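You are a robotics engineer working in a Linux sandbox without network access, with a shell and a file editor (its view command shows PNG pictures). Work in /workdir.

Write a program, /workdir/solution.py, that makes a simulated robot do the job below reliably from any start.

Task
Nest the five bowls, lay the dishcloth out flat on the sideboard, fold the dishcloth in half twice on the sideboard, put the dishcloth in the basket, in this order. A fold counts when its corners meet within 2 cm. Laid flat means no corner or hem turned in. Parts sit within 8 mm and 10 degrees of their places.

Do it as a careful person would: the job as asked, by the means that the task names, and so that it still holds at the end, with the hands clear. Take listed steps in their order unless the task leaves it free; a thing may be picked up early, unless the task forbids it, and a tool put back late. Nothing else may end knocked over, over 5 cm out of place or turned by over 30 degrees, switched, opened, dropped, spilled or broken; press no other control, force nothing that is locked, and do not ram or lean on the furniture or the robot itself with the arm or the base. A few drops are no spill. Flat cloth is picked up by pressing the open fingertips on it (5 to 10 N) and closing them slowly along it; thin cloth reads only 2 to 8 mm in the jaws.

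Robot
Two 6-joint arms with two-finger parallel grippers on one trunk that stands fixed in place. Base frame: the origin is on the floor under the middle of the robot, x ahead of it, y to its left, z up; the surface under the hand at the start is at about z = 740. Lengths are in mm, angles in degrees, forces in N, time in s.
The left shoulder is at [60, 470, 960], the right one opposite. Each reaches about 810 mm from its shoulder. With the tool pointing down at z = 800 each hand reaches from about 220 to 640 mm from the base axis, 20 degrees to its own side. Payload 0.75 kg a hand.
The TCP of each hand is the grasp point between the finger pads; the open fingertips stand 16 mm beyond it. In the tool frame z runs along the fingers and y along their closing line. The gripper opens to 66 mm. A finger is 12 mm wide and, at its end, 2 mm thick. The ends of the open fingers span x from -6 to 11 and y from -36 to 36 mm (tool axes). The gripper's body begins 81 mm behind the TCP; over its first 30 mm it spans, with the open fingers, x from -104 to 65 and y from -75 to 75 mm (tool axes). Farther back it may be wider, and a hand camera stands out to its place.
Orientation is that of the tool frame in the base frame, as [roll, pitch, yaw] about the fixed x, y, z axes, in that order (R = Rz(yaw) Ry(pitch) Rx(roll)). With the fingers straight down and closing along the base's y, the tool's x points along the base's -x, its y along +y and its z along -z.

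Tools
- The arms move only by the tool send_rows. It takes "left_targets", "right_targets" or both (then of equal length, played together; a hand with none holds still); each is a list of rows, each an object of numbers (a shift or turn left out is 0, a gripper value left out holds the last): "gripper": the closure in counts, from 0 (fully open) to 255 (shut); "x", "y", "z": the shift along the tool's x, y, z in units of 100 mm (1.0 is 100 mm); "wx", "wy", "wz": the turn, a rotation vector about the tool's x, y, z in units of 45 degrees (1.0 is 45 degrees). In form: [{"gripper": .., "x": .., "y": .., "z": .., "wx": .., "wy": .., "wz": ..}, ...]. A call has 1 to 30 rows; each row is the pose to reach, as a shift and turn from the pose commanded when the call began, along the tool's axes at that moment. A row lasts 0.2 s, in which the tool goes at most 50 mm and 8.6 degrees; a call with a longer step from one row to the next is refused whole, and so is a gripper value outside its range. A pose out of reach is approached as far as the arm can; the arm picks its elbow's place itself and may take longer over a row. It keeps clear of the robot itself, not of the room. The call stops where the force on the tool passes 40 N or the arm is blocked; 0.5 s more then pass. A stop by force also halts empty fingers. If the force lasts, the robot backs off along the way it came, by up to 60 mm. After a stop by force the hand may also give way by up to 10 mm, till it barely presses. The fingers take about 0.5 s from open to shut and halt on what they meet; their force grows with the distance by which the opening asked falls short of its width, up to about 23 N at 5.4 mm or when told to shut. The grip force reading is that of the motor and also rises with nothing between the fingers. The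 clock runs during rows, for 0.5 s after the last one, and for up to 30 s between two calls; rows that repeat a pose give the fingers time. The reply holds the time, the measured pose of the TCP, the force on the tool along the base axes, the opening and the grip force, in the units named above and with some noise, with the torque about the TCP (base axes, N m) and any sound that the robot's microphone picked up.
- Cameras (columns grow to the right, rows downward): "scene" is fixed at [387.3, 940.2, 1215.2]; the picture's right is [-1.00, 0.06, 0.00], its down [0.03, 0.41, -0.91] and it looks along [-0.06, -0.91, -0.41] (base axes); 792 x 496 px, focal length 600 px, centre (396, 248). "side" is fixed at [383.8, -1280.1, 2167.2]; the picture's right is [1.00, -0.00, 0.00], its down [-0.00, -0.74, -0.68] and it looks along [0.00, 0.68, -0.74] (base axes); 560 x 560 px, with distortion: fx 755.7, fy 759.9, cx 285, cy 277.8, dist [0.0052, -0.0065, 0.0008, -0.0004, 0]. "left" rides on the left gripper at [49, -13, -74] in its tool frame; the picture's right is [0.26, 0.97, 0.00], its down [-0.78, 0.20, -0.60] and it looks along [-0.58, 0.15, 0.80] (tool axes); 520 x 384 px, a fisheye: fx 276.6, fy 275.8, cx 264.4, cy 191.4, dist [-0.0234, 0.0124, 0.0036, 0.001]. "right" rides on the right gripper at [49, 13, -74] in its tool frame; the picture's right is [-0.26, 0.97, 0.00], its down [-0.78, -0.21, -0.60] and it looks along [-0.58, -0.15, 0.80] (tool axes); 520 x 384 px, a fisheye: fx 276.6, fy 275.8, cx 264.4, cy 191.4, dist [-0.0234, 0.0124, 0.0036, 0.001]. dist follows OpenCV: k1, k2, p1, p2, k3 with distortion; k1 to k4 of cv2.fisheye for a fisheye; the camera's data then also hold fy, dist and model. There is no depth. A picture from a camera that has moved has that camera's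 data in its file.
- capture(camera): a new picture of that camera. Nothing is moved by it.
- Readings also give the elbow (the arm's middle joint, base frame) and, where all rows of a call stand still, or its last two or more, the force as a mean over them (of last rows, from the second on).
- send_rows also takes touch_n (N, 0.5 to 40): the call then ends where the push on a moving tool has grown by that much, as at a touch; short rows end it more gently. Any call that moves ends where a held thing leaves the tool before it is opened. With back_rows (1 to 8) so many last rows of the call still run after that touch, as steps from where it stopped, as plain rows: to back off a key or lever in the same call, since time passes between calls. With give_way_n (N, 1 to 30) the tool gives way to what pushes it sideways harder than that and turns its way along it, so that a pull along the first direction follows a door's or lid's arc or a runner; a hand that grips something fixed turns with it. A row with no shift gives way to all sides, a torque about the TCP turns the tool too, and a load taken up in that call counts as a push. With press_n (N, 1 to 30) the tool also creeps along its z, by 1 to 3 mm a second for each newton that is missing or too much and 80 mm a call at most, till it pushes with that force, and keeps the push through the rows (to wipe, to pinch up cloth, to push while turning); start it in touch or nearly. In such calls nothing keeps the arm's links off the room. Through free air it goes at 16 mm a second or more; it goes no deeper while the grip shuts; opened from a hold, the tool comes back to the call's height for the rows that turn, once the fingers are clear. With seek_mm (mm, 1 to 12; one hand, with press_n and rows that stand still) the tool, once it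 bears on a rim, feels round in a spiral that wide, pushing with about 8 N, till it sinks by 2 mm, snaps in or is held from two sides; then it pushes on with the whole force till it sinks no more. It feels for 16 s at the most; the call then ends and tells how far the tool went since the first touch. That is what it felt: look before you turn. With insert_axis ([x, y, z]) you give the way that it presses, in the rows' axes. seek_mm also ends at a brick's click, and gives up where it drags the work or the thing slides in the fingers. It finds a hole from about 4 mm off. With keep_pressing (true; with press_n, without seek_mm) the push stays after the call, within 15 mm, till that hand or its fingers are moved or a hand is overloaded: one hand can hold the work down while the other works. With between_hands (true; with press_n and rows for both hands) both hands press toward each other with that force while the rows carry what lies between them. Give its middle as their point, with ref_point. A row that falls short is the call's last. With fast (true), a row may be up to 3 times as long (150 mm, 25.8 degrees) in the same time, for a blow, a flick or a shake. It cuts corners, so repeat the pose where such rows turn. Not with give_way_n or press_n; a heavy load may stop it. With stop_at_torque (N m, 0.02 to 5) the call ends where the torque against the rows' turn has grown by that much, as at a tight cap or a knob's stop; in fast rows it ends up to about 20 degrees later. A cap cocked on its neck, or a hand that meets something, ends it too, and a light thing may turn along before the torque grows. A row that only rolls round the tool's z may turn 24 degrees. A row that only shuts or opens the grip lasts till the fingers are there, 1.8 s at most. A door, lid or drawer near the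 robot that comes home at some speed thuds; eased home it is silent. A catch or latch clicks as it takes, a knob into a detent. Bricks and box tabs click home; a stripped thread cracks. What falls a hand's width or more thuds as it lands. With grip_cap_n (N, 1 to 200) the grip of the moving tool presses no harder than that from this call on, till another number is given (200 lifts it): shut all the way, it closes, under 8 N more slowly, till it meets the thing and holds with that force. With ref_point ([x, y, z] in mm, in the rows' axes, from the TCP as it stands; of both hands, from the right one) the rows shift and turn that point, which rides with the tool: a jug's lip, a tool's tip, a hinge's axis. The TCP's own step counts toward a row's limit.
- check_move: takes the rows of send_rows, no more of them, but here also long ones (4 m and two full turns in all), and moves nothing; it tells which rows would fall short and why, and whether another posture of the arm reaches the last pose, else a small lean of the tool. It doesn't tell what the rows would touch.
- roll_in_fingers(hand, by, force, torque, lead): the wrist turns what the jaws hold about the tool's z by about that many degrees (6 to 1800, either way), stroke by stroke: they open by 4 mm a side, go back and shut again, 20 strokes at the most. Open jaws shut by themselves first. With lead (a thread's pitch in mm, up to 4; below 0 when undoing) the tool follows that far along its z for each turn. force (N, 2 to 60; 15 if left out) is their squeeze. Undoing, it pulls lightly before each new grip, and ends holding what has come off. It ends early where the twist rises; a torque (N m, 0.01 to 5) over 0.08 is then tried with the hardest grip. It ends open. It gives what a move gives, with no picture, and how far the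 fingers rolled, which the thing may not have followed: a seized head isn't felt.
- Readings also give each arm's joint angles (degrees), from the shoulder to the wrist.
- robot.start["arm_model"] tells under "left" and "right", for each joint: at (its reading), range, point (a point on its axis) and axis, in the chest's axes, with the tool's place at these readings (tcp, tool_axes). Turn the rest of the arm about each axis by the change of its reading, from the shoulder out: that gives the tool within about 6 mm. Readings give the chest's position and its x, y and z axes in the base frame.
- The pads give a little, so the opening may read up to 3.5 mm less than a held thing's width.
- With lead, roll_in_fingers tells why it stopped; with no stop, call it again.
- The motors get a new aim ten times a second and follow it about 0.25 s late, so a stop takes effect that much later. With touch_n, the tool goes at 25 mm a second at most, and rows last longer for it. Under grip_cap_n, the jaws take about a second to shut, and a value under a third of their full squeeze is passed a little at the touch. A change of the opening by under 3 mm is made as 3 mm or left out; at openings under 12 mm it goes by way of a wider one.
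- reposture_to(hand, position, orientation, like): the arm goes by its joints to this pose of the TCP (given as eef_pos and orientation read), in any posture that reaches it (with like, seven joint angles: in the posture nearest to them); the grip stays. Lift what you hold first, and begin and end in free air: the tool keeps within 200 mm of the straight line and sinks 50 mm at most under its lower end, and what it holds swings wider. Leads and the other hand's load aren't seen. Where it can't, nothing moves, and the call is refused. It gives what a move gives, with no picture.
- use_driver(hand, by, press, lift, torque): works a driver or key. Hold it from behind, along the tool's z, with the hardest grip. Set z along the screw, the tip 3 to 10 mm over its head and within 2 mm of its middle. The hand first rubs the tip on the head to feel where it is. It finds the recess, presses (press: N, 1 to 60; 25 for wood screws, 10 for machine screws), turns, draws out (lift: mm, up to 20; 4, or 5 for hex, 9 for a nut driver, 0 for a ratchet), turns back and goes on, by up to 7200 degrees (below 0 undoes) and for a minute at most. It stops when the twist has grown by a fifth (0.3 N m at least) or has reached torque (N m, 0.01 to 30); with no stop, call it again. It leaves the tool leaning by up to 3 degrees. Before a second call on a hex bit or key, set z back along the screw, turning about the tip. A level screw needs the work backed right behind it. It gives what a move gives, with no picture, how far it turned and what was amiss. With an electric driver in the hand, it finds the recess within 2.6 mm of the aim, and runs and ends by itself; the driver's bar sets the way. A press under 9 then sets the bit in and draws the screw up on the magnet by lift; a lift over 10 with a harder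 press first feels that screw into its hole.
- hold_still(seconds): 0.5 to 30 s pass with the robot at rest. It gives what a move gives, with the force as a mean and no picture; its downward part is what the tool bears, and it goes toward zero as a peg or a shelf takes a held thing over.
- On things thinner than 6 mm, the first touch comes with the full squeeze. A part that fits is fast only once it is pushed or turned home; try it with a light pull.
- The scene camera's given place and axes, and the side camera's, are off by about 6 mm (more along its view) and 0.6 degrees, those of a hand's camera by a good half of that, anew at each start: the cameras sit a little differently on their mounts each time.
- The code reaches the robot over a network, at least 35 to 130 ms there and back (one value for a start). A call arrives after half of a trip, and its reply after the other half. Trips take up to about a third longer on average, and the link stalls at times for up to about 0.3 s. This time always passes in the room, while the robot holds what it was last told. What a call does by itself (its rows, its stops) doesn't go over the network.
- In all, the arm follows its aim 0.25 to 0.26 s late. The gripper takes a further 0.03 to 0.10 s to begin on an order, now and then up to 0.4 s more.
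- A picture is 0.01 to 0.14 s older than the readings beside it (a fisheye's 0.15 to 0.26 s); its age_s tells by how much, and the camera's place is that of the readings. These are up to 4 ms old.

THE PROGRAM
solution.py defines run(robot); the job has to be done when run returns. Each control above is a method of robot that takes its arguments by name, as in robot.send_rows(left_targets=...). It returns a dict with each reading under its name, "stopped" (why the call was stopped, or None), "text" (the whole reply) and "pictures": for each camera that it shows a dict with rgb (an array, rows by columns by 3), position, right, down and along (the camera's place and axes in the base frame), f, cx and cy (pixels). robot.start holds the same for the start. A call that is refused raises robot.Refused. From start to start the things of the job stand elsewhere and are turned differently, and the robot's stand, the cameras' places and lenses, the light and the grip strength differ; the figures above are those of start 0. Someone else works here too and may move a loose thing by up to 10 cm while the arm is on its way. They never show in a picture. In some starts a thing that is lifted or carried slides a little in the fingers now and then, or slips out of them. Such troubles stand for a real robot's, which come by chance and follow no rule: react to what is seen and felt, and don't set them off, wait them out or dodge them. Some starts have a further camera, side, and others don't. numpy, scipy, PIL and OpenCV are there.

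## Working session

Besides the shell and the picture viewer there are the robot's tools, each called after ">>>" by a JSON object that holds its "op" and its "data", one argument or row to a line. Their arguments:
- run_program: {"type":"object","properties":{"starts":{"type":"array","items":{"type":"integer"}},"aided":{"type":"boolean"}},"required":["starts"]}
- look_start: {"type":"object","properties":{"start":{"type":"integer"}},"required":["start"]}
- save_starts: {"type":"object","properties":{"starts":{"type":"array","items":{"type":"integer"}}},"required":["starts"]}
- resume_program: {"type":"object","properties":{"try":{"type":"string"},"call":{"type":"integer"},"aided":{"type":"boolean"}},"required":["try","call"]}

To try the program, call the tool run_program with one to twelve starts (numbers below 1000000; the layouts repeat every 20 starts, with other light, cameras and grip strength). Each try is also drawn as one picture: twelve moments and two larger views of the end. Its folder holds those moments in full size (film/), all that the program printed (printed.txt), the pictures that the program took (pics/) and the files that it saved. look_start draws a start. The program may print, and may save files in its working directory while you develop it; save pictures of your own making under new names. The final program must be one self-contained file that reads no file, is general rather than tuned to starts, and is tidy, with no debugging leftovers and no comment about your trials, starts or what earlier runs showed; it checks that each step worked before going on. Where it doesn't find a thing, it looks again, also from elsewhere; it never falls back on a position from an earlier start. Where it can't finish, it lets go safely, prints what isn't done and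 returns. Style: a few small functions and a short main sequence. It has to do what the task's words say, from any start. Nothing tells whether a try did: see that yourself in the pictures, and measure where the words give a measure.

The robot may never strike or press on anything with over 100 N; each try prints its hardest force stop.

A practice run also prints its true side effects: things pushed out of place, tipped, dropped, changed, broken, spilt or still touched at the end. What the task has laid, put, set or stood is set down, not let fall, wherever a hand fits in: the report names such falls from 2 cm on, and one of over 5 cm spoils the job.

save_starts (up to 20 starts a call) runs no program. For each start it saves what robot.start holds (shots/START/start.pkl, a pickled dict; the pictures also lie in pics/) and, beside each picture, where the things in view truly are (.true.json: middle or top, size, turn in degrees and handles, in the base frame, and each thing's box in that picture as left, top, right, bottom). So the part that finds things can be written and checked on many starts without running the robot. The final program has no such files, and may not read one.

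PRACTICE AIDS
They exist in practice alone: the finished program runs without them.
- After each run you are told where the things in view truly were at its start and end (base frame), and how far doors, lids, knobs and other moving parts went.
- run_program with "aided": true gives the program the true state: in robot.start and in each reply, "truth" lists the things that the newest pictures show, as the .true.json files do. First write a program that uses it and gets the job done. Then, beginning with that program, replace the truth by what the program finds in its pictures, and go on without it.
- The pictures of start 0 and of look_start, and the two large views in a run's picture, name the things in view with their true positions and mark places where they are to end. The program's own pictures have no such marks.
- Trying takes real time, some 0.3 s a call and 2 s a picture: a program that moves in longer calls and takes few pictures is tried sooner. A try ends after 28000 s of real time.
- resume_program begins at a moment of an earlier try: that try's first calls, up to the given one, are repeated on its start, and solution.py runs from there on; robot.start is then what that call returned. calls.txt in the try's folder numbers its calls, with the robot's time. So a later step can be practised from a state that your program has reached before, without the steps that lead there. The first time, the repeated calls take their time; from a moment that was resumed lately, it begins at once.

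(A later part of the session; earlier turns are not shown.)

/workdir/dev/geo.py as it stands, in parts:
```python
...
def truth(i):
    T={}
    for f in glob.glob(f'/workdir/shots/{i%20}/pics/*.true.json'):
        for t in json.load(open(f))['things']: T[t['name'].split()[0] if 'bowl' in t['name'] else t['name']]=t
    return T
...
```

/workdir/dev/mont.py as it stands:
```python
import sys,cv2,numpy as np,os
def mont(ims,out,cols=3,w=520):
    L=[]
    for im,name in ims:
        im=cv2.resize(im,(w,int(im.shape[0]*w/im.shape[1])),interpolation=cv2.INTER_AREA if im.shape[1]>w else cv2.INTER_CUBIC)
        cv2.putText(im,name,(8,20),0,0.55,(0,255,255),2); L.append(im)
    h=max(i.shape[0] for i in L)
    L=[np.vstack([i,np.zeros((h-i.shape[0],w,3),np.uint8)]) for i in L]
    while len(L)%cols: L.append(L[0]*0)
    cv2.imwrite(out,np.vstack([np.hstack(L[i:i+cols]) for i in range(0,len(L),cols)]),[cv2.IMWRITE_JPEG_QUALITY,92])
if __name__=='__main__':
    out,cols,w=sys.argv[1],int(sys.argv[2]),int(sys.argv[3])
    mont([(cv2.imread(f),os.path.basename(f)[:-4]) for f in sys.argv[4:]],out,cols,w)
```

View /workdir/v/m.jpg

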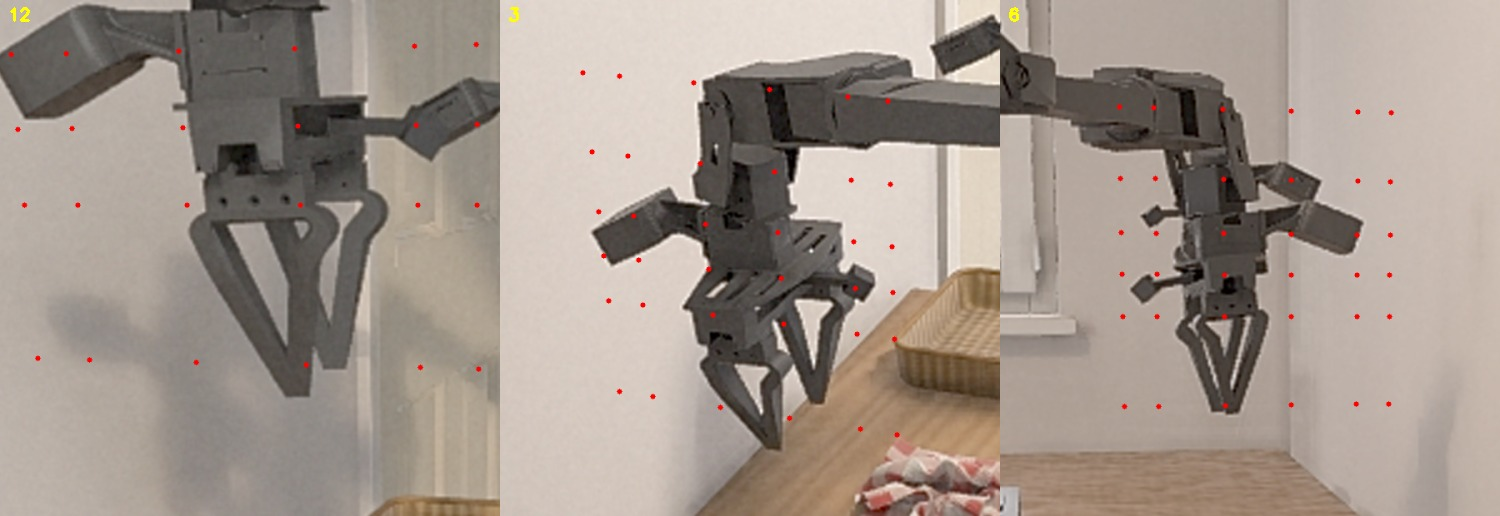

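```bash
mkdir -p /workdir/src; cd /workdir/src; cat > 1_core.py <<'EOF'
"""Nest five bowls, spread a dishcloth, fold it in half twice and lay it in the basket.

Lengths are in mm and angles in degrees, in the robot's base frame. The arms' readings are
off by several degrees, so they are first calibrated against what the hand cameras see.
"""
import cv2
import numpy as np
from scipy.optimize import least_squares
from scipy.spatial.transform import Rotation

TOP = 740.0                                   # height of the sideboard's top
UP = np.array([0.0, 0.0, 1.0])
OPEN = 66.0                                   # widest opening of the fingers
TIP = np.array([3.5, 0.0, 16.0])              # middle of the fingertips, tool frame


class Unfinished(Exception):
    """A step of the job could not be done."""


# ---------------------------------------------------------------- geometry

def unit(v):
    return v / np.maximum(np.linalg.norm(v, axis=-1, keepdims=True), 1e-9)


def turn(vector):
    return Rotation.from_rotvec(vector, degrees=True).as_matrix()


def turn_vector(matrix):
    return Rotation.from_matrix(matrix).as_rotvec(degrees=True)


def level(heading):
    return np.array([np.cos(np.radians(heading)), np.sin(np.radians(heading)), 0.0])


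def at(xy, height=0.0):
    """The point so high over the sideboard."""
    return np.array([xy[0], xy[1], TOP + height])


def pointing(yaw=0.0, lean=0.0, heading=0.0):
    """Tool axes: fingers down, turned by yaw, their tips then swung by lean toward heading."""
    return turn(lean * level(heading - 90)) @ turn(yaw * UP) @ np.diag([-1.0, 1.0, -1.0])


def fit(residuals, guess, scale=1.0, loss="cauchy"):
    """Robust least squares with a coarse numeric derivative."""
    def jacobian(x):
        here = residuals(x)
        return np.array([residuals(x + step) - here for step in np.eye(len(x)) * 0.02]).T / 0.02
    return least_squares(residuals, guess, jacobian, loss=loss, f_scale=scale, max_nfev=25).x


# ---------------------------------------------------------------- arms

class Arm:
    """One arm. Poses are (fingertip point, tool axes), corrected by the calibration."""
    JOINTS = [0, 1, 3, 4, 5, 6]
    FRICTION = np.array([0.12, 0.95, 0.35, 0.12, 0.17, 0.12])     # each joint's dead band

    def __init__(self, name, start):
        model = start["arm_model"][name]
        chest, axes = np.array(start["chest position"]), np.array(start["chest axes"])
        self.name, self.side = name, 1 if name == "left" else -1
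        self.zero, self.range = (np.array(model[key])[self.JOINTS] for key in ("at", "range"))
        self.points = chest + np.array(model["point"])[self.JOINTS] @ axes
        self.axes = unit(np.array(model["axis"])[self.JOINTS] @ axes)
        self.tool = (chest + model["tcp"] @ axes,
                     Rotation.from_matrix((model["tool_axes"] @ axes).T).as_matrix())
        self.offset = np.zeros(6)             # true joint angles less their readings
        self.sag = np.zeros(6)                # what the command needs beyond the aim
        self.read(start)
        self.rebase()
        tcp, axes, _ = self.chain(self.joints)
        picture = start["pictures"][name]
        lens = np.array([picture[key] for key in ("right", "down", "along")]).T
        self.mount = ((picture["position"] - tcp) @ axes,
                      Rotation.from_matrix(axes.T @ lens).as_matrix())

    def chain(self, joints):
        """TCP, tool axes and Jacobian at these joint angles."""
        spin, shift, points, axes = np.eye(3), np.zeros(3), [], []
        turns = turn(self.axes * (joints - self.zero)[:, None])
        for step, point, axis in zip(turns, self.points, self.axes):
            points.append(spin @ point + shift)
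            axes.append(spin @ axis)
            shift, spin = shift + spin @ (point - step @ point), spin @ step
        tcp, axes = spin @ self.tool[0] + shift, np.array(axes)
        jacobian = np.vstack([np.radians(np.cross(axes, tcp - points)).T, 3 * axes.T])
        return tcp, spin @ self.tool[1], jacobian

    def solve(self, tcp, axes, joints):
        """Joint angles near the given ones for a pose of the TCP, or None."""
        for _ in range(30):
            here, now, jacobian = self.chain(joints)
            miss = np.r_[tcp - here, 3 * turn_vector(axes @ now.T)]
            if np.linalg.norm(miss) < 0.03:
                return joints
            step = np.linalg.solve(jacobian.T @ jacobian + 0.01 * np.eye(6), jacobian.T @ miss)
            joints = joints + step / max(1.0, abs(step).max() / 25)
        return None

    def joints_for(self, pose, near):
        """Readings at which the fingertips truly have this pose, or None."""
        joints = self.solve(pose[0] - pose[1] @ TIP, pose[1], near + self.offset)
        return None if joints is None else joints - self.offset

    def pose_at(self, joints):
        tcp, axes, _ = self.chain(joints + self.offset)
        return tcp + axes @ TIP, axes

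    def ease(self, pose):
        """Degrees to spare in a pose before a joint limit, a stretched elbow or a straight wrist."""
        reach = pose[0] - self.points[0]
        bearing = -self.side * np.degrees(np.arctan2(reach[1], reach[0]))
        yaw = np.degrees(np.arctan2(-pose[1][0, 1], pose[1][1, 1]))
        joints = self.joints_for(pose, np.array([bearing, 30, 80, 0, 65, bearing + self.side * yaw]))
        if joints is None:
            return -90.0
        limits = np.r_[joints - self.range[:, 0], self.range[:, 1] - joints].min()
        return min(limits - 3, joints[2] - 28, joints[4] - 12)

    def read(self, reply):
        axes = Rotation.from_euler("xyz", reply[self.name + "_orientation"], degrees=True)
        joints = np.array(reply[self.name + "_joint angles"])[self.JOINTS]
        exact = self.solve(np.array(reply[self.name + "_eef_pos"]), axes.as_matrix(), joints)
        self.joints = joints if exact is None else exact
        self.width = reply[self.name + "_width"]
        self.force = np.array(reply[self.name + "_force"])

    def rebase(self):
        """Take the present readings as the command, as the robot does after a stop."""
        self.aim, self.command, self.lead = self.joints, self.joints, np.zeros(6)

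    @property
    def pose(self):
        return self.pose_at(self.joints)

    @property
    def goal(self):
        return self.pose_at(self.aim)

    def commands_along(self, poses):
        """Joint commands that lead through the poses, with the friction's slack taken up."""
        aim, lead, commands = self.aim, self.lead, []
        for pose in poses:
            joints = self.joints_for(pose, aim)
            if joints is None:
                raise Unfinished(f"the {self.name} hand cannot reach {pose[0].round()}")
            aim, lead = joints, np.clip(lead + 5 * (joints - aim), -self.FRICTION, self.FRICTION)
            commands.append(aim + lead + self.sag)
        return commands, aim, lead

    def row(self, base, command):
        """The row that takes the arm from one joint command to another."""
        (tcp0, axes0, _), (tcp, axes, _) = self.chain(base), self.chain(command)
        return np.r_[(tcp - tcp0) @ axes0 / 100, turn_vector(axes0.T @ axes) / 45]


def between(start, end, share):
    return (start[0] + share * (end[0] - start[0]),
            turn(share * turn_vector(end[1] @ start[1].T)) @ start[1])


def shifted(pose, shift):
    return pose[0] + shift, pose[1]


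class Body:
    """Both arms, the link to the robot and what is known of the sideboard."""

    def __init__(self, robot):
        self.robot = robot
        self.left, self.right = Arm("left", robot.start), Arm("right", robot.start)
        self.arms = (self.left, self.right)
        self.front = self.wall = None         # x of the top's front and back edges

    def send(self, commands, grip=None, **options):
        """Play joint commands {arm: [...]}, with openings per row; False if the robot stopped."""
        trail = {arm: [arm.command] for arm in commands}
        widths = []
        for index in range(len(next(iter(commands.values())))):
            steps = [arm.row(trail[arm][-1], commands[arm][index]) for arm in commands]
            parts = int(max(max(np.linalg.norm(s[:3]) / 0.46, np.linalg.norm(s[3:]) / 0.18)
                            for s in steps)) + 1
            for arm in commands:
                trail[arm] += list(np.linspace(trail[arm][-1], commands[arm][index], parts + 1)[1:])
            widths += [None if grip is None else grip[index]] * parts
        for first in range(0, len(widths), 30):
            targets = {}
            for arm in commands:
                rows = []
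                for command, width in zip(trail[arm][first + 1:first + 31], widths[first:]):
                    row = arm.row(trail[arm][first], command).tolist()
                    rows.append(dict(zip(("x", "y", "z", "wx", "wy", "wz"), row)))
                    if width is not None:
                        rows[-1]["gripper"] = float(255 * (1 - width / OPEN))
                targets[arm.name + "_targets"] = rows
                arm.command = command
            reply = self.robot.send_rows(**targets, **options)
            for arm in self.arms:
                arm.read(reply)
            if reply["stopped"] or "out of reach" in reply["text"]:
                for arm in commands:
                    arm.rebase()
                return False
        return True

    def move(self, routes, speed=180.0, width=None, rest=1):
        """Take arms through their poses {arm: [...]} in step; False if the robot stopped."""
        trails = {arm: [arm.goal] for arm in routes}
        for index in range(len(next(iter(routes.values())))):
            legs = [(trails[arm][-1], routes[arm][index]) for arm in routes]
            rows = int(max(max(np.linalg.norm(b[0] - a[0]) / (0.2 * speed),
                               np.linalg.norm(turn_vector(b[1] @ a[1].T)) / 7) for a, b in legs)) + 1
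            for arm, (start, end) in zip(routes, legs):
                trails[arm] += [between(start, end, k / rows) for k in range(1, rows + 1)]
        plans = {arm: arm.commands_along(trails[arm][1:] + trails[arm][-1:] * rest) for arm in routes}
        commands = {arm: plan[0] for arm, plan in plans.items()}
        for arm, plan in plans.items():
            arm.aim, arm.lead = plan[1:]
        count = len(next(iter(commands.values())))
        return self.send(commands, None if width is None else [width] * count)

    def go(self, routes, tolerance=None, **how):
        """Move through free air and, with a tolerance, correct until the readings are within it."""
        if not self.move(routes, **how):
            raise Unfinished("an arm met something on its way")
        for _ in range(5 if tolerance else 0):
            off = [arm for arm in routes if np.linalg.norm(arm.pose[0] - arm.goal[0]) > tolerance]
            if not off:
                break
            for arm in off:
                miss = arm.aim - arm.joints
                arm.lead = np.where(abs(miss) > 0.1, np.sign(miss) * arm.FRICTION, arm.lead)
                arm.sag = np.clip(arm.sag + miss * (abs(miss) > 0.1), -2, 2)
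            self.send({arm: [arm.aim + arm.lead + arm.sag] * 2 for arm in off})

    def fingers(self, arms, width, rows=1):
        """Bring the fingers to an opening, over so many rows."""
        widths = np.linspace(max(arm.width for arm in arms), width, rows + 1)[1:]
        return self.send({arm: [arm.command] * rows for arm in arms}, list(widths))

    def park_pose(self, arm):
        return at((340, 400 * arm.side), 210), pointing()

    def begin(self, arm):
        """Go to the rest pose by an absolute move, so that the command is known from here on."""
        tip, axes = self.park_pose(arm)
        angles = Rotation.from_matrix(axes).as_euler("xyz", degrees=True)
        reply = self.robot.reposture_to(hand=arm.name, position=(tip - axes @ TIP).tolist(),
                                        orientation=angles.tolist())
        arm.read(reply)
        arm.rebase()
        arm.aim = arm.command = arm.joints_for((tip, axes), arm.joints)

    def look(self, arm):
        picture = self.robot.capture(camera=arm.name)["pictures"][arm.name]
        return View(picture, arm)


EOF
cat > 2_view.py <<'EOF'
# ---------------------------------------------------------------- pictures

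FINGER_CORNER = np.array([9.0, 33.0, 15.0])   # an open finger's corner nearest to the camera
FINGER_HULL = np.array([[10, -1, 16], [-2, -1, 16], [10, 3, 16], [23, 18, -40], [30, 22, -50],
                        [30, -1, -50], [-17, -1, -55], [10, 22, -66]], float)


class View:
    """A hand camera's picture, with the arm's state when it was taken."""

    def __init__(self, picture, arm):
        self.arm, self.joints, self.width = arm, arm.joints, arm.width
        self.rgb = cv2.GaussianBlur(picture["rgb"].astype(np.float32), (0, 0), 0.7)
        hue, self.saturation, self.value = cv2.split(cv2.cvtColor(self.rgb, cv2.COLOR_RGB2HSV))
        self.hue = np.where(hue > 300, hue - 360, hue)
        self.focal = np.array([picture["f"], picture["fy"]])
        self.centre = np.array([picture["cx"], picture["cy"]])
        self.bend = np.r_[np.array(picture["dist"])[::-1], 1.0]
        self.place()

    def place(self):
        """Work out the camera's pose from the arm's present calibration."""
        tcp, axes, _ = self.arm.chain(self.joints + self.arm.offset)
        self.tool = tcp, axes
        self.eye, self.axes = tcp + axes @ self.arm.mount[0], axes @ self.arm.mount[1]

    def pixels(self, points):
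        local = (points - self.eye) @ self.axes
        angle = np.arctan2(np.linalg.norm(local[..., :2], axis=-1), local[..., 2])[..., None]
        return unit(local[..., :2]) * angle * np.polyval(self.bend, angle ** 2) * self.focal + self.centre

    def sights(self, pixels):
        """Directions of the pixels in the camera's own axes."""
        plane = (pixels - self.centre) / self.focal
        angle = bent = np.linalg.norm(plane, axis=-1, keepdims=True)
        for _ in range(4):
            angle = bent / np.polyval(self.bend, angle ** 2)
        return np.concatenate([unit(plane) * np.sin(angle), np.cos(angle)], axis=-1)

    def on_level(self, pixels, height=0.0):
        rays = self.sights(pixels) @ self.axes.T
        return self.eye + rays * (TOP + height - self.eye[2]) / np.minimum(rays[..., 2:], -1e-3)

    def tool_pixels(self, points):
        return self.pixels(self.tool[0] + points @ self.tool[1].T)

    def hidden(self):
        """Mask of the picture's border and of what the fingers cover."""
        mask = np.ones(self.value.shape, np.uint8)
        mask[2:-2, 2:-2] = self.value[2:-2, 2:-2] < 12
        share = np.linspace(0, 1, 12)[:, None, None, None]
        for side in (-1, 1):
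            hull = (FINGER_HULL + [0, self.width / 2, 0]) * [1, side, 1]
            lines = (hull[:, None] * share + hull * (1 - share)).reshape(-1, 3)
            cv2.fillConvexPoly(mask, cv2.convexHull(self.tool_pixels(lines).astype(np.int32)), 1)
        return grow(mask, 3)

    def coloured(self, low, high, least, most=1.0):
        """Mask of a range of hue and saturation."""
        return ((self.hue >= low) & (self.hue <= high) & (self.saturation >= least)
                & (self.saturation <= most) & (self.value > 20))

    def outline(self, contour, barred):
        """Sub-pixel sights along a contour, off the barred mask, weighted by the edge's sharpness."""
        along = np.roll(contour, -4, 0) - np.roll(contour, 4, 0)
        keep = ~barred[contour[:, 1], contour[:, 0]] & (np.arange(len(contour)) % 3 == 0)
        points, across = contour[keep], unit(along[keep, ::-1] * [-1.0, 1.0])
        if len(points) < 8:
            return np.zeros((0, 3)), np.zeros(0)
        steps = np.arange(-3, 3.1, 0.25)
        profile = sample(self.rgb, points[:, None] + across[:, None] * steps[:, None])
        slope = np.linalg.norm(profile[:, 4:] - profile[:, :-4], axis=2)
        peak = np.maximum(slope - 0.85 * slope.max(1, keepdims=True), 0) + 1e-9
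        shift = peak @ steps[2:-2] / peak.sum(1)
        return self.sights(points + across * shift[:, None]), np.clip(slope.max(1) / 15, 0.1, 1)


def sample(image, pixels):
    pixels = pixels.astype(np.float32)
    return cv2.remap(image, pixels[..., 0], pixels[..., 1], cv2.INTER_LINEAR)


def disc(radius):
    return cv2.getStructuringElement(cv2.MORPH_ELLIPSE, (2 * radius + 1,) * 2)


def grow(mask, radius):
    return cv2.dilate(mask.astype(np.uint8), disc(radius)) > 0


def shrink(mask, radius):
    return cv2.erode(mask.astype(np.uint8), disc(radius)) > 0


def contours(mask, least_area):
    """Outer contours of a mask, the largest first."""
    found, _ = cv2.findContours(mask.astype(np.uint8), cv2.RETR_EXTERNAL, cv2.CHAIN_APPROX_NONE)
    found = sorted(found, key=cv2.contourArea, reverse=True)
    return [contour[:, 0] for contour in found if cv2.contourArea(contour) >= least_area]


# ---------------------------------------------------------------- seeing the bowls

class Bowl:
    """A bowl of the set: a cone's frustum of known size and colour, and where its foot is."""

    def __init__(self, name, rim, height, foot, colour):
        self.name, self.rim, self.height, self.colour = name, rim, height, colour
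        self.flare = (rim - foot) / height
        self.place = None

    def blob(self, view, within):
        """Contour of the largest patch of its colour near its place (anywhere, if that is unknown)."""
        mask = shrink(grow(view.coloured(*self.colour), 1), 1)
        best, best_size = None, 0.0
        for contour in contours(mask, 120):
            middle = view.on_level(contour.mean(0), 0.7 * self.height)
            if self.place is not None and np.linalg.norm((middle - self.place)[:2]) > within:
                continue
            filled = cv2.fillPoly(np.zeros(mask.shape, np.uint8), [contour], 1)
            size = (cv2.distanceTransform(filled, cv2.DIST_L2, 3).max()
                    * np.linalg.norm(middle - view.eye) / view.focal[0])
            if best_size < size < 1.6 * self.rim and size > (0.25 if within < 99 else 0.62) * self.rim:
                best, best_size = contour, size
        return best

    def sightings(self, view, others, within):
        """Sights along its outline where neither the fingers nor another bowl cut it."""
        contour = self.blob(view, within)
        if contour is None:
            return np.zeros((0, 3)), np.zeros(0)
        barred = view.hidden()
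        for other in others:
            if other is not self:
                barred |= grow(shrink(view.coloured(*other.colour), 2), 4)
        return view.outline(contour, barred)

    def misses(self, view, sights, foot, axes=np.eye(3)):
        """By how many pixels the sights pass outside its silhouette, with its foot there."""
        eye, rays = (view.eye - foot) @ axes, sights @ view.axes.T @ axes
        drift = rays[:, :2] / np.minimum(rays[:, 2:], -0.02)
        start, pace = eye[:2] - drift * eye[2], np.linalg.norm(drift, axis=1) + 1e-9
        along = (start * drift).sum(1) / pace
        aside = np.sqrt(np.maximum((start ** 2).sum(1) - along ** 2, 0))
        ratio = np.minimum(self.flare / pace, 0.9999)
        height = np.clip((aside * ratio / np.sqrt(1 - ratio ** 2) - along) / pace, 0, self.height)
        point = start + drift * height[:, None]
        gap = np.linalg.norm(point, axis=1) - self.rim + self.flare * (self.height - height)
        distance = np.hypot(np.linalg.norm(point - eye[:2], axis=1), eye[2] - height)
        return gap / np.hypot(1, (unit(point) * drift).sum(1)) / distance * view.focal[0]


def bowl_set():
    """The five bowls, the largest first."""
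    return [Bowl("blue", 55.7, 50.3, 46.2, (196, 240, 0.30)),
            Bowl("green", 47.7, 46.4, 37.8, (76, 160, 0.30)),
            Bowl("yellow", 40.2, 42.5, 30.8, (34, 64, 0.68)),
            Bowl("orange", 32.2, 38.6, 22.9, (14, 31, 0.72)),
            Bowl("red", 24.4, 34.8, 14.8, (-14, 12, 0.63))]


# ---------------------------------------------------------------- calibration

SURVEY = {  # fingertip place, yaw, lean and its heading: varied enough to tell the joints apart
    "right": [((380, -280, 960), 0, 0, 0), ((430, -90, 950), 90, 40, 90), ((380, 30, 975), 60, 25, 80),
              ((335, 20, 970), 20, 38, 80), ((370, 70, 895), 45, 35, 70), ((420, 90, 870), 90, 35, 70),
              ((370, -60, 885), 90, 0, 0), ((430, -30, 850), 0, 20, 0)],
    "left": [((365, 120, 900), -30, 22, -70), ((435, 150, 900), 60, 25, 90), ((405, 170, 925), 20, 22, 90),
             ((470, 260, 935), 0, -15, 0), ((435, 325, 875), -70, 20, -90), ((385, 255, 865), 0, 20, 0),
             ((400, 200, 865), -90, 0, 0), ((370, 250, 980), 0, 0, 0)]}
WOOD = (16, 44, 0.27, 0.68)


def finger_corners(views):
    """Pixels of the two open fingers' corners: the dark shapes that stay put in all the views."""
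    steady = np.percentile([view.value for view in views], 75, axis=0).astype(np.float32)
    corners = []
    for side in (-1, 1):
        corner = FINGER_CORNER * [1, side, 1]
        expected, beyond = views[0].tool_pixels(np.array([corner, corner + [1.2, -0.6 * side, 0.6]]))
        left, top = expected.astype(int) - 40
        window = cv2.resize(steady[top:top + 100, left:left + 80], None, fx=4, fy=4)
        split, _ = cv2.threshold(window.astype(np.uint8), 0, 1, cv2.THRESH_OTSU)
        split = (np.median(window[window <= split]) + np.percentile(window[window > split], 15)) / 2
        contour = contours(window < split, 0)[0]
        ahead = contour @ unit(beyond - expected)
        corners.append((contour[ahead > ahead.max() - 2].mean(0) - 1.5) / 4 + (left, top))
    return np.array(corners)


def board_sightings(view, bowls):
    """Sights along the outline of the bare wood."""
    barred = view.hidden()
    for bowl in bowls:
        barred |= grow(shrink(view.coloured(*bowl.colour), 1), 6)
    found = [view.outline(contour, barred)[0] for contour in contours(shrink(grow(
        view.coloured(*WOOD), 1), 1), 1500)]
    sights = np.vstack(found + [np.zeros((0, 3))])
    rays = sights @ view.axes.T
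    points = view.eye + rays * (TOP - view.eye[2]) / np.minimum(rays[:, 2:], -1e-3)
    near = (np.linalg.norm(points - view.eye, axis=1) < 550) & (abs(points[:, 1]) < 420)
    return sights[near], points[near, 0]


def commonest(values, low, high):
    marks = np.arange(low, high)
    return float(marks[np.argmax([(abs(values - mark) < 3).sum() for mark in marks])])


def adjust(body, bowls, views, nominal, corners, state, within, scale, loss):
    """Fit joint offsets, camera mounts, the bowls' places and the top's edges to all the views."""
    def apply(x):
        for arm, part in zip(body.arms, (x[:12], x[12:24])):
            arm.offset = part[:6]
            arm.mount = (nominal[arm][0] + part[6:9], nominal[arm][1] @ turn(part[9:]))
        for bowl, xy in zip(bowls, x[24:34].reshape(5, 2)):
            bowl.place = at(xy)
        body.front, body.wall = x[34:]
        for view in views:
            view.place()

    def residuals(x):
        apply(x)
        parts = [x[:24] / np.tile([4, 2, 2, 6, 3, 5, 5, 5, 5, 0.3, 0.3, 0.3], 2) * scale]
        for arm in body.arms:
            view = next(view for view in views if view.arm is arm)
            miss = view.tool_pixels(FINGER_CORNER * [[1, -1, 1], [1, 1, 1]]) - corners[arm]
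            parts += [miss.ravel() / 2] * 60
        parts += [bowl.misses(view, sights, bowl.place) * weight for view, bowl, sights, weight in rims]
        for view, edge, sights in edges:
            normal = unit(np.cross([0, 1, 0], at((x[34 + edge], 0)) - view.eye))
            parts.append(0.6 * view.focal[0] * sights @ view.axes.T @ normal)
        return np.concatenate(parts)

    apply(state)
    rims = [(view, bowl, *bowl.sightings(view, bowls, within)) for view in views for bowl in bowls]
    wood = [(view, *board_sightings(view, bowls)) for view in views]
    depths = np.concatenate([xs for _, _, xs in wood])
    state = np.r_[state[:34], commonest(depths, 200, 320), commonest(depths, 580, 700)]
    edges = [(view, edge, sights[abs(xs - state[34 + edge]) < within / 4])
             for view, sights, xs in wood for edge in (0, 1) if within < 60]
    state = fit(residuals, state, scale, loss)
    apply(state)
    return state


def calibrate(body, bowls, views):
    nominal = {arm: arm.mount for arm in body.arms}
    corners = {arm: finger_corners([view for view in views if view.arm is arm]) for arm in body.arms}
    places = []
    for bowl in bowls:
        blobs = [(view, bowl.blob(view, np.inf)) for view in views]
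        seen = [view.on_level(blob.mean(0), 0.7 * bowl.height) for view, blob in blobs if blob is not None]
        if len(seen) < 2:
            raise Unfinished(f"the {bowl.name} bowl was not found")
        places += list(np.median(seen, axis=0)[:2])
    state = np.r_[np.zeros(24), places, 0, 0]
    for within, scale, loss in ((90, 3.0, "soft_l1"), (50, 1.5, "cauchy"), (30, 0.7, "cauchy")):
        state = adjust(body, bowls, views, nominal, corners, state, within, scale, loss)


def survey(body):
    """Pictures of the sideboard from both hands in varied postures."""
    views = []
    for arm in (body.right, body.left):
        for place, *angles in SURVEY[arm.name]:
            body.go({arm: [(np.array(place, float), pointing(*angles))]}, rest=2, width=OPEN)
            arm.sag = arm.sag + 0.3 * (arm.aim - arm.joints)
            views.append(body.look(arm))
        if arm is body.right:
            body.go({arm: [body.park_pose(arm)]})
    return views


EOF
cd ../dev; cat > load.py <<'EOF'
import glob,pickle,json,sys,time
for f in sorted(glob.glob('/workdir/src/[1-8]_*.py')): exec(compile(open(f).read(),f,'exec'))
np.set_printoptions(linewidth=200,suppress=True)
from geo import truth,start
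from mont import mont
class Fake:
    def __init__(s,st): s.start=st
EOF
cat > b1.py <<'EOF'
from load import *
for st in (1,9):
    log=pickle.load(open(f'/workdir/runs/003_start{st}/log.pkl','rb')); T=truth(st)
    body=Body(Fake(start(st))); bowls=bowl_set(); views=[]
    for tag,r,cmd in log[1:]:
        if 't' in r:
            for a in body.arms: a.read(r)
        for a in body.arms:
            if a.name in r['pictures']: views.append(View(r['pictures'][a.name],a))
    sub=[views[i] for i in (0,3,4,6,7,9,11,12, 13,14,15,17,18,19,21,23)]
    for V in (views,sub):
        body2=Body(Fake(start(st))); bowls=bowl_set()
        for v in V: v.arm=getattr(body2,v.arm.name); v.place()
        t=time.time(); calibrate(body2,bowls,V)
        print(st,round(time.time()-t,1),[(a.offset.round(1),a.mount[0].round(1)) for a in body2.arms],round(body2.front,1),round(body2.wall,1))
        print('   ',[(b.place[:2]-T[b.name]['centre'][:2]).round(1).tolist() for b in bowls])
        for tag,r,cmd in log:
            if tag=='touch':
                for a in body2.arms:
                    a.read(r)
                    if a.force[2]>8 and a.pose[0][2]<760: print('      touch',a.name,a.pose[0].round(1),a.force)
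for a in body.arms:
    print(a.name,[round(a.ease((np.array(p,float),pointing(*o)))) for p,*o in SURVEY[a.name]])
ims=[]
for v in (views[5],views[8]):
    im=v.rgb[...,::-1].astype(np.uint8).copy(); im[v.hidden()]//=2; im[...,0][v.hidden()]+=100; ims.append((im,''))
mont(ims,'/workdir/v/m.jpg',2,520)
EOF
python3 b1.py
```

```text
1 9.8 [(array([ 0.4,  0.2, -0.3, -0.7, -1.6,  2. ]), array([ 48.6,  -7.5, -72. ])), (array([-0. ,  0.5, -0.9, -1.7,  1.2, -0.5]), array([ 55.3,  14.7, -79.5]))] 256.9 649.0
    [[6.1, -0.8], [6.9, -2.1], [5.9, -1.2], [6.4, -2.5], [6.8, -1.5]]
      touch left [302.6 110.2 742.3] [-3.1  3.8 13. ]
      touch left [302.6 110.1 742.2] [-5.3  8.3 21.6]
      touch right [ 332.3 -183.3  739.5] [-3.  -5.4 17.2]
      touch right [ 591.4 -102.8  742.8] [-10.2  -7.9  10.6]
1 5.6 [(array([ 0.5,  0.2, -0.3, -0.7, -1.7,  1.9]), array([ 48.5,  -7.7, -71.9])), (array([-0.1,  0.3, -0.6, -1.7,  1.1, -0.5]), array([ 55.1,  14.7, -79.3]))] 256.9 648.7
    [[6.0, -0.9], [6.7, -2.4], [5.6, -1.4], [6.1, -2.9], [6.5, -1.8]]
      touch left [302.1 110.1 742.1] [-3.1  3.8 13. ]
      touch left [302.1 110.  742. ] [-5.3  8.3 21.6]
      touch right [ 331.6 -184.2  739.9] [-3.  -5.4 17.2]
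      touch right [ 591.  -103.2  743.3] [-10.2  -7.9  10.6]
9 9.1 [(array([ 0. ,  0.3, -0.4, -1. ,  1.7,  0.6]), array([ 50.2, -10.3, -74.4])), (array([-0.2,  0.1, -0.1,  0.8,  0.3, -1.4]), array([ 46.8,  12.6, -72.7]))] 250.6 640.4
    [[-1.8, 2.5], [-1.6, 2.8], [-2.4, 3.3], [-2.4, 3.3], [-2.0, 1.7]]
      touch left [300.7 124.5 739.1] [-3.5  6.  16.6]
      touch right [ 324.5 -185.3  739.7] [-2.8 -3.5 14.5]
      touch right [ 324.6 -185.3  739.6] [-6.3 -7.5 27.7]
      touch right [ 582.3 -103.1  742.5] [-9.  -5.4  9.7]
      touch right [ 582.7 -102.7  742.3] [-13.5 -11.1  14.2]
9 6.2 [(array([-0.1,  0.3, -0.5, -1. ,  1.8,  0.5]), array([ 50.4, -10.2, -74.4])), (array([-0.2,  0.1, -0.1,  0.9,  0.4, -1.3]), array([ 46.9,  12.6, -72.8]))] 250.4 640.4
    [[-1.9, 2.9], [-1.4, 3.2], [-2.3, 3.7], [-2.4, 3.6], [-2.0, 1.7]]
      touch left [300.9 124.8 739. ] [-3.5  6.  16.6]
      touch right [ 324.5 -185.2  739.7] [-2.8 -3.5 14.5]
      touch right [ 324.6 -185.1  739.6] [-6.3 -7.5 27.7]
      touch right [ 582.3 -103.   742.5] [-9.  -5.4  9.7]
      touch right [ 582.8 -102.7  742.3] [-13.5 -11.1  14.2]
left [32, 20, 26, 26, 44, 27, 45, 44]
right [48, 42, 30, 29, 25, 21, 31, 25]
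```

View /workdir/v/m.jpg

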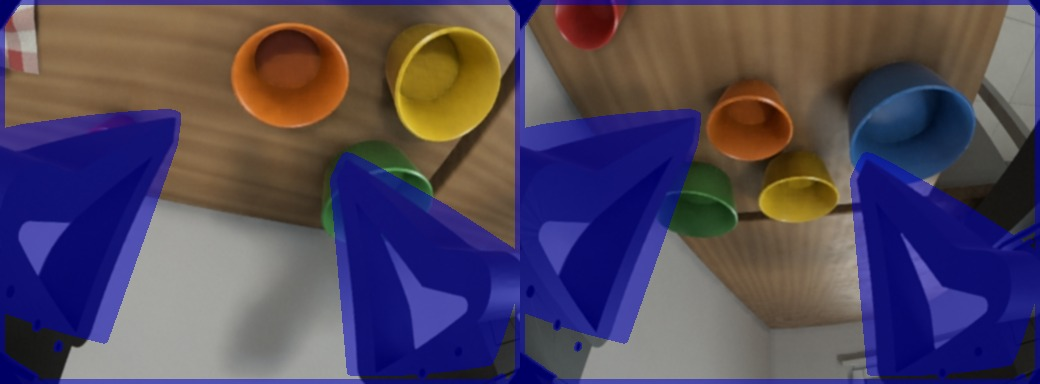

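```bash
cd /workdir/dev; cat > b2.py <<'EOF'
from load import *
src=open('/workdir/src/2_view.py').read()
src=src.replace("body.front, body.wall = x[34:]","body.front, body.wall = x[34:36]\n        for arm,sh,lk in zip(body.arms,(x[36:39],x[39:42]),(x[42:45],x[45:48])):\n            if not hasattr(arm,'p0'): arm.p0=arm.points; arm.t0=arm.tool\n            u=unit(arm.p0[2]-arm.p0[1])*lk[0]; f=unit(arm.p0[4]-arm.p0[2])*lk[1]; t=arm.t0[1][:,2]*lk[2]\n            arm.points=arm.p0+sh+np.array([0*u,0*u,u,u,u+f,u+f]); arm.tool=(arm.t0[0]+sh+u+f+t,arm.t0[1])")
src=src.replace("        for arm in body.arms:\n            view = next","        parts.append(x[36:]/SIG*scale)\n        for arm in body.arms:\n            view = next")
src=src.replace("commonest(depths, 580, 700)]","commonest(depths, 580, 700),state[36:]]").replace("places, 0, 0]","places, 0, 0,np.zeros(12)]")
src=src.replace("    apply(state)\n    return state","    r=residuals(state); COST[:]=[np.log1p((r/scale)**2).sum(),len(r),state]\n    return state")
exec(src); COST=[]
for st in (1,9):
    log=pickle.load(open(f'/workdir/runs/003_start{st}/log.pkl','rb')); T=truth(st)
    body=Body(Fake(start(st))); bowls=bowl_set(); views=[]
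    for tag,r,cmd in log[1:]:
        if 't' in r:
            for a in body.arms: a.read(r)
        for a in body.arms:
            if a.name in r['pictures']: views.append(View(r['pictures'][a.name],a))
    for SIG in (np.full(12,.01),np.r_[[3]*6,[.01]*6],np.r_[[.01]*6,[3]*6],np.full(12,3)):
        body2=Body(Fake(start(st))); bowls=bowl_set()
        for v in views: v.arm=getattr(body2,v.arm.name); v.place()
        calibrate(body2,bowls,views)
        print(st,round(COST[0]),COST[1],COST[2][:6].round(1),COST[2][12:18].round(1),COST[2][34:].round(1))
EOF
python3 b2.py
```

```text
1 5862 6715 [ 0.4  0.2 -0.3 -0.7 -1.6  2. ] [-0.   0.5 -0.9 -1.7  1.2 -0.5] [256.9 649.   -0.    0.   -0.    0.   -0.    0.   -0.   -0.   -0.    0.    0.   -0. ]
1 5549 6732 [ 0.3  0.1 -0.3 -0.7 -1.6  2. ] [ 0.6  0.2  0.  -1.5  0.8 -0.3] [257.2 650.2  -0.5   2.5  -0.5  10.5  -1.3   3.   -0.   -0.   -0.    0.    0.   -0. ]
1 5611 6726 [ 0.5  0.2 -0.3 -0.7 -1.8  2. ] [ 0.1  0.6 -0.8 -1.6  1.3 -0.5] [254.3 646.8  -0.    0.   -0.    0.   -0.    0.   -2.5  -1.9  -2.1  -1.1   1.7  -3.6]
1 5142 5192 [-0.4 -0.1 -0.3 -0.7 -1.7  2. ] [ 1.3  0.3 -0.2 -1.5  1.  -0.5] [ 200.  1165.1  672.1 1528.1   -2.2  691.4 1522.     2.3   -1.    -1.3   -1.2    1.2    3.    -1.1]
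9 4876 6652 [ 0.   0.3 -0.4 -1.   1.7  0.6] [-0.2  0.1 -0.1  0.8  0.3 -1.4] [250.6 640.4  -0.    0.   -0.    0.   -0.    0.    0.    0.   -0.   -0.   -0.   -0. ]
9 4850 6653 [ 0.1  0.1 -0.4 -1.   1.8  0.6] [-0.1  0.1 -0.   0.9  0.3 -1.3] [249.8 640.3  -0.4   1.6  -1.2   0.7  -0.7   0.5   0.    0.   -0.    0.    0.   -0. ]
9 4817 6658 [-0.   0.4 -0.5 -1.   1.8  0.6] [-0.3  0.2 -0.2  0.8  0.3 -1.4] [250.7 641.2  -0.    0.   -0.    0.   -0.   -0.    0.3   0.7  -1.1   0.   -0.4  -1.1]
9 4701 6618 [-0.1  0.1 -0.6 -1.   2.   0.6] [-0.1 -0.1  0.1  0.9  0.3 -1.3] [250.7 641.8  -0.4   3.6  -3.6   0.2  -1.2  -1.5   0.7   0.5  -2.    3.2   1.2   0. ]
```

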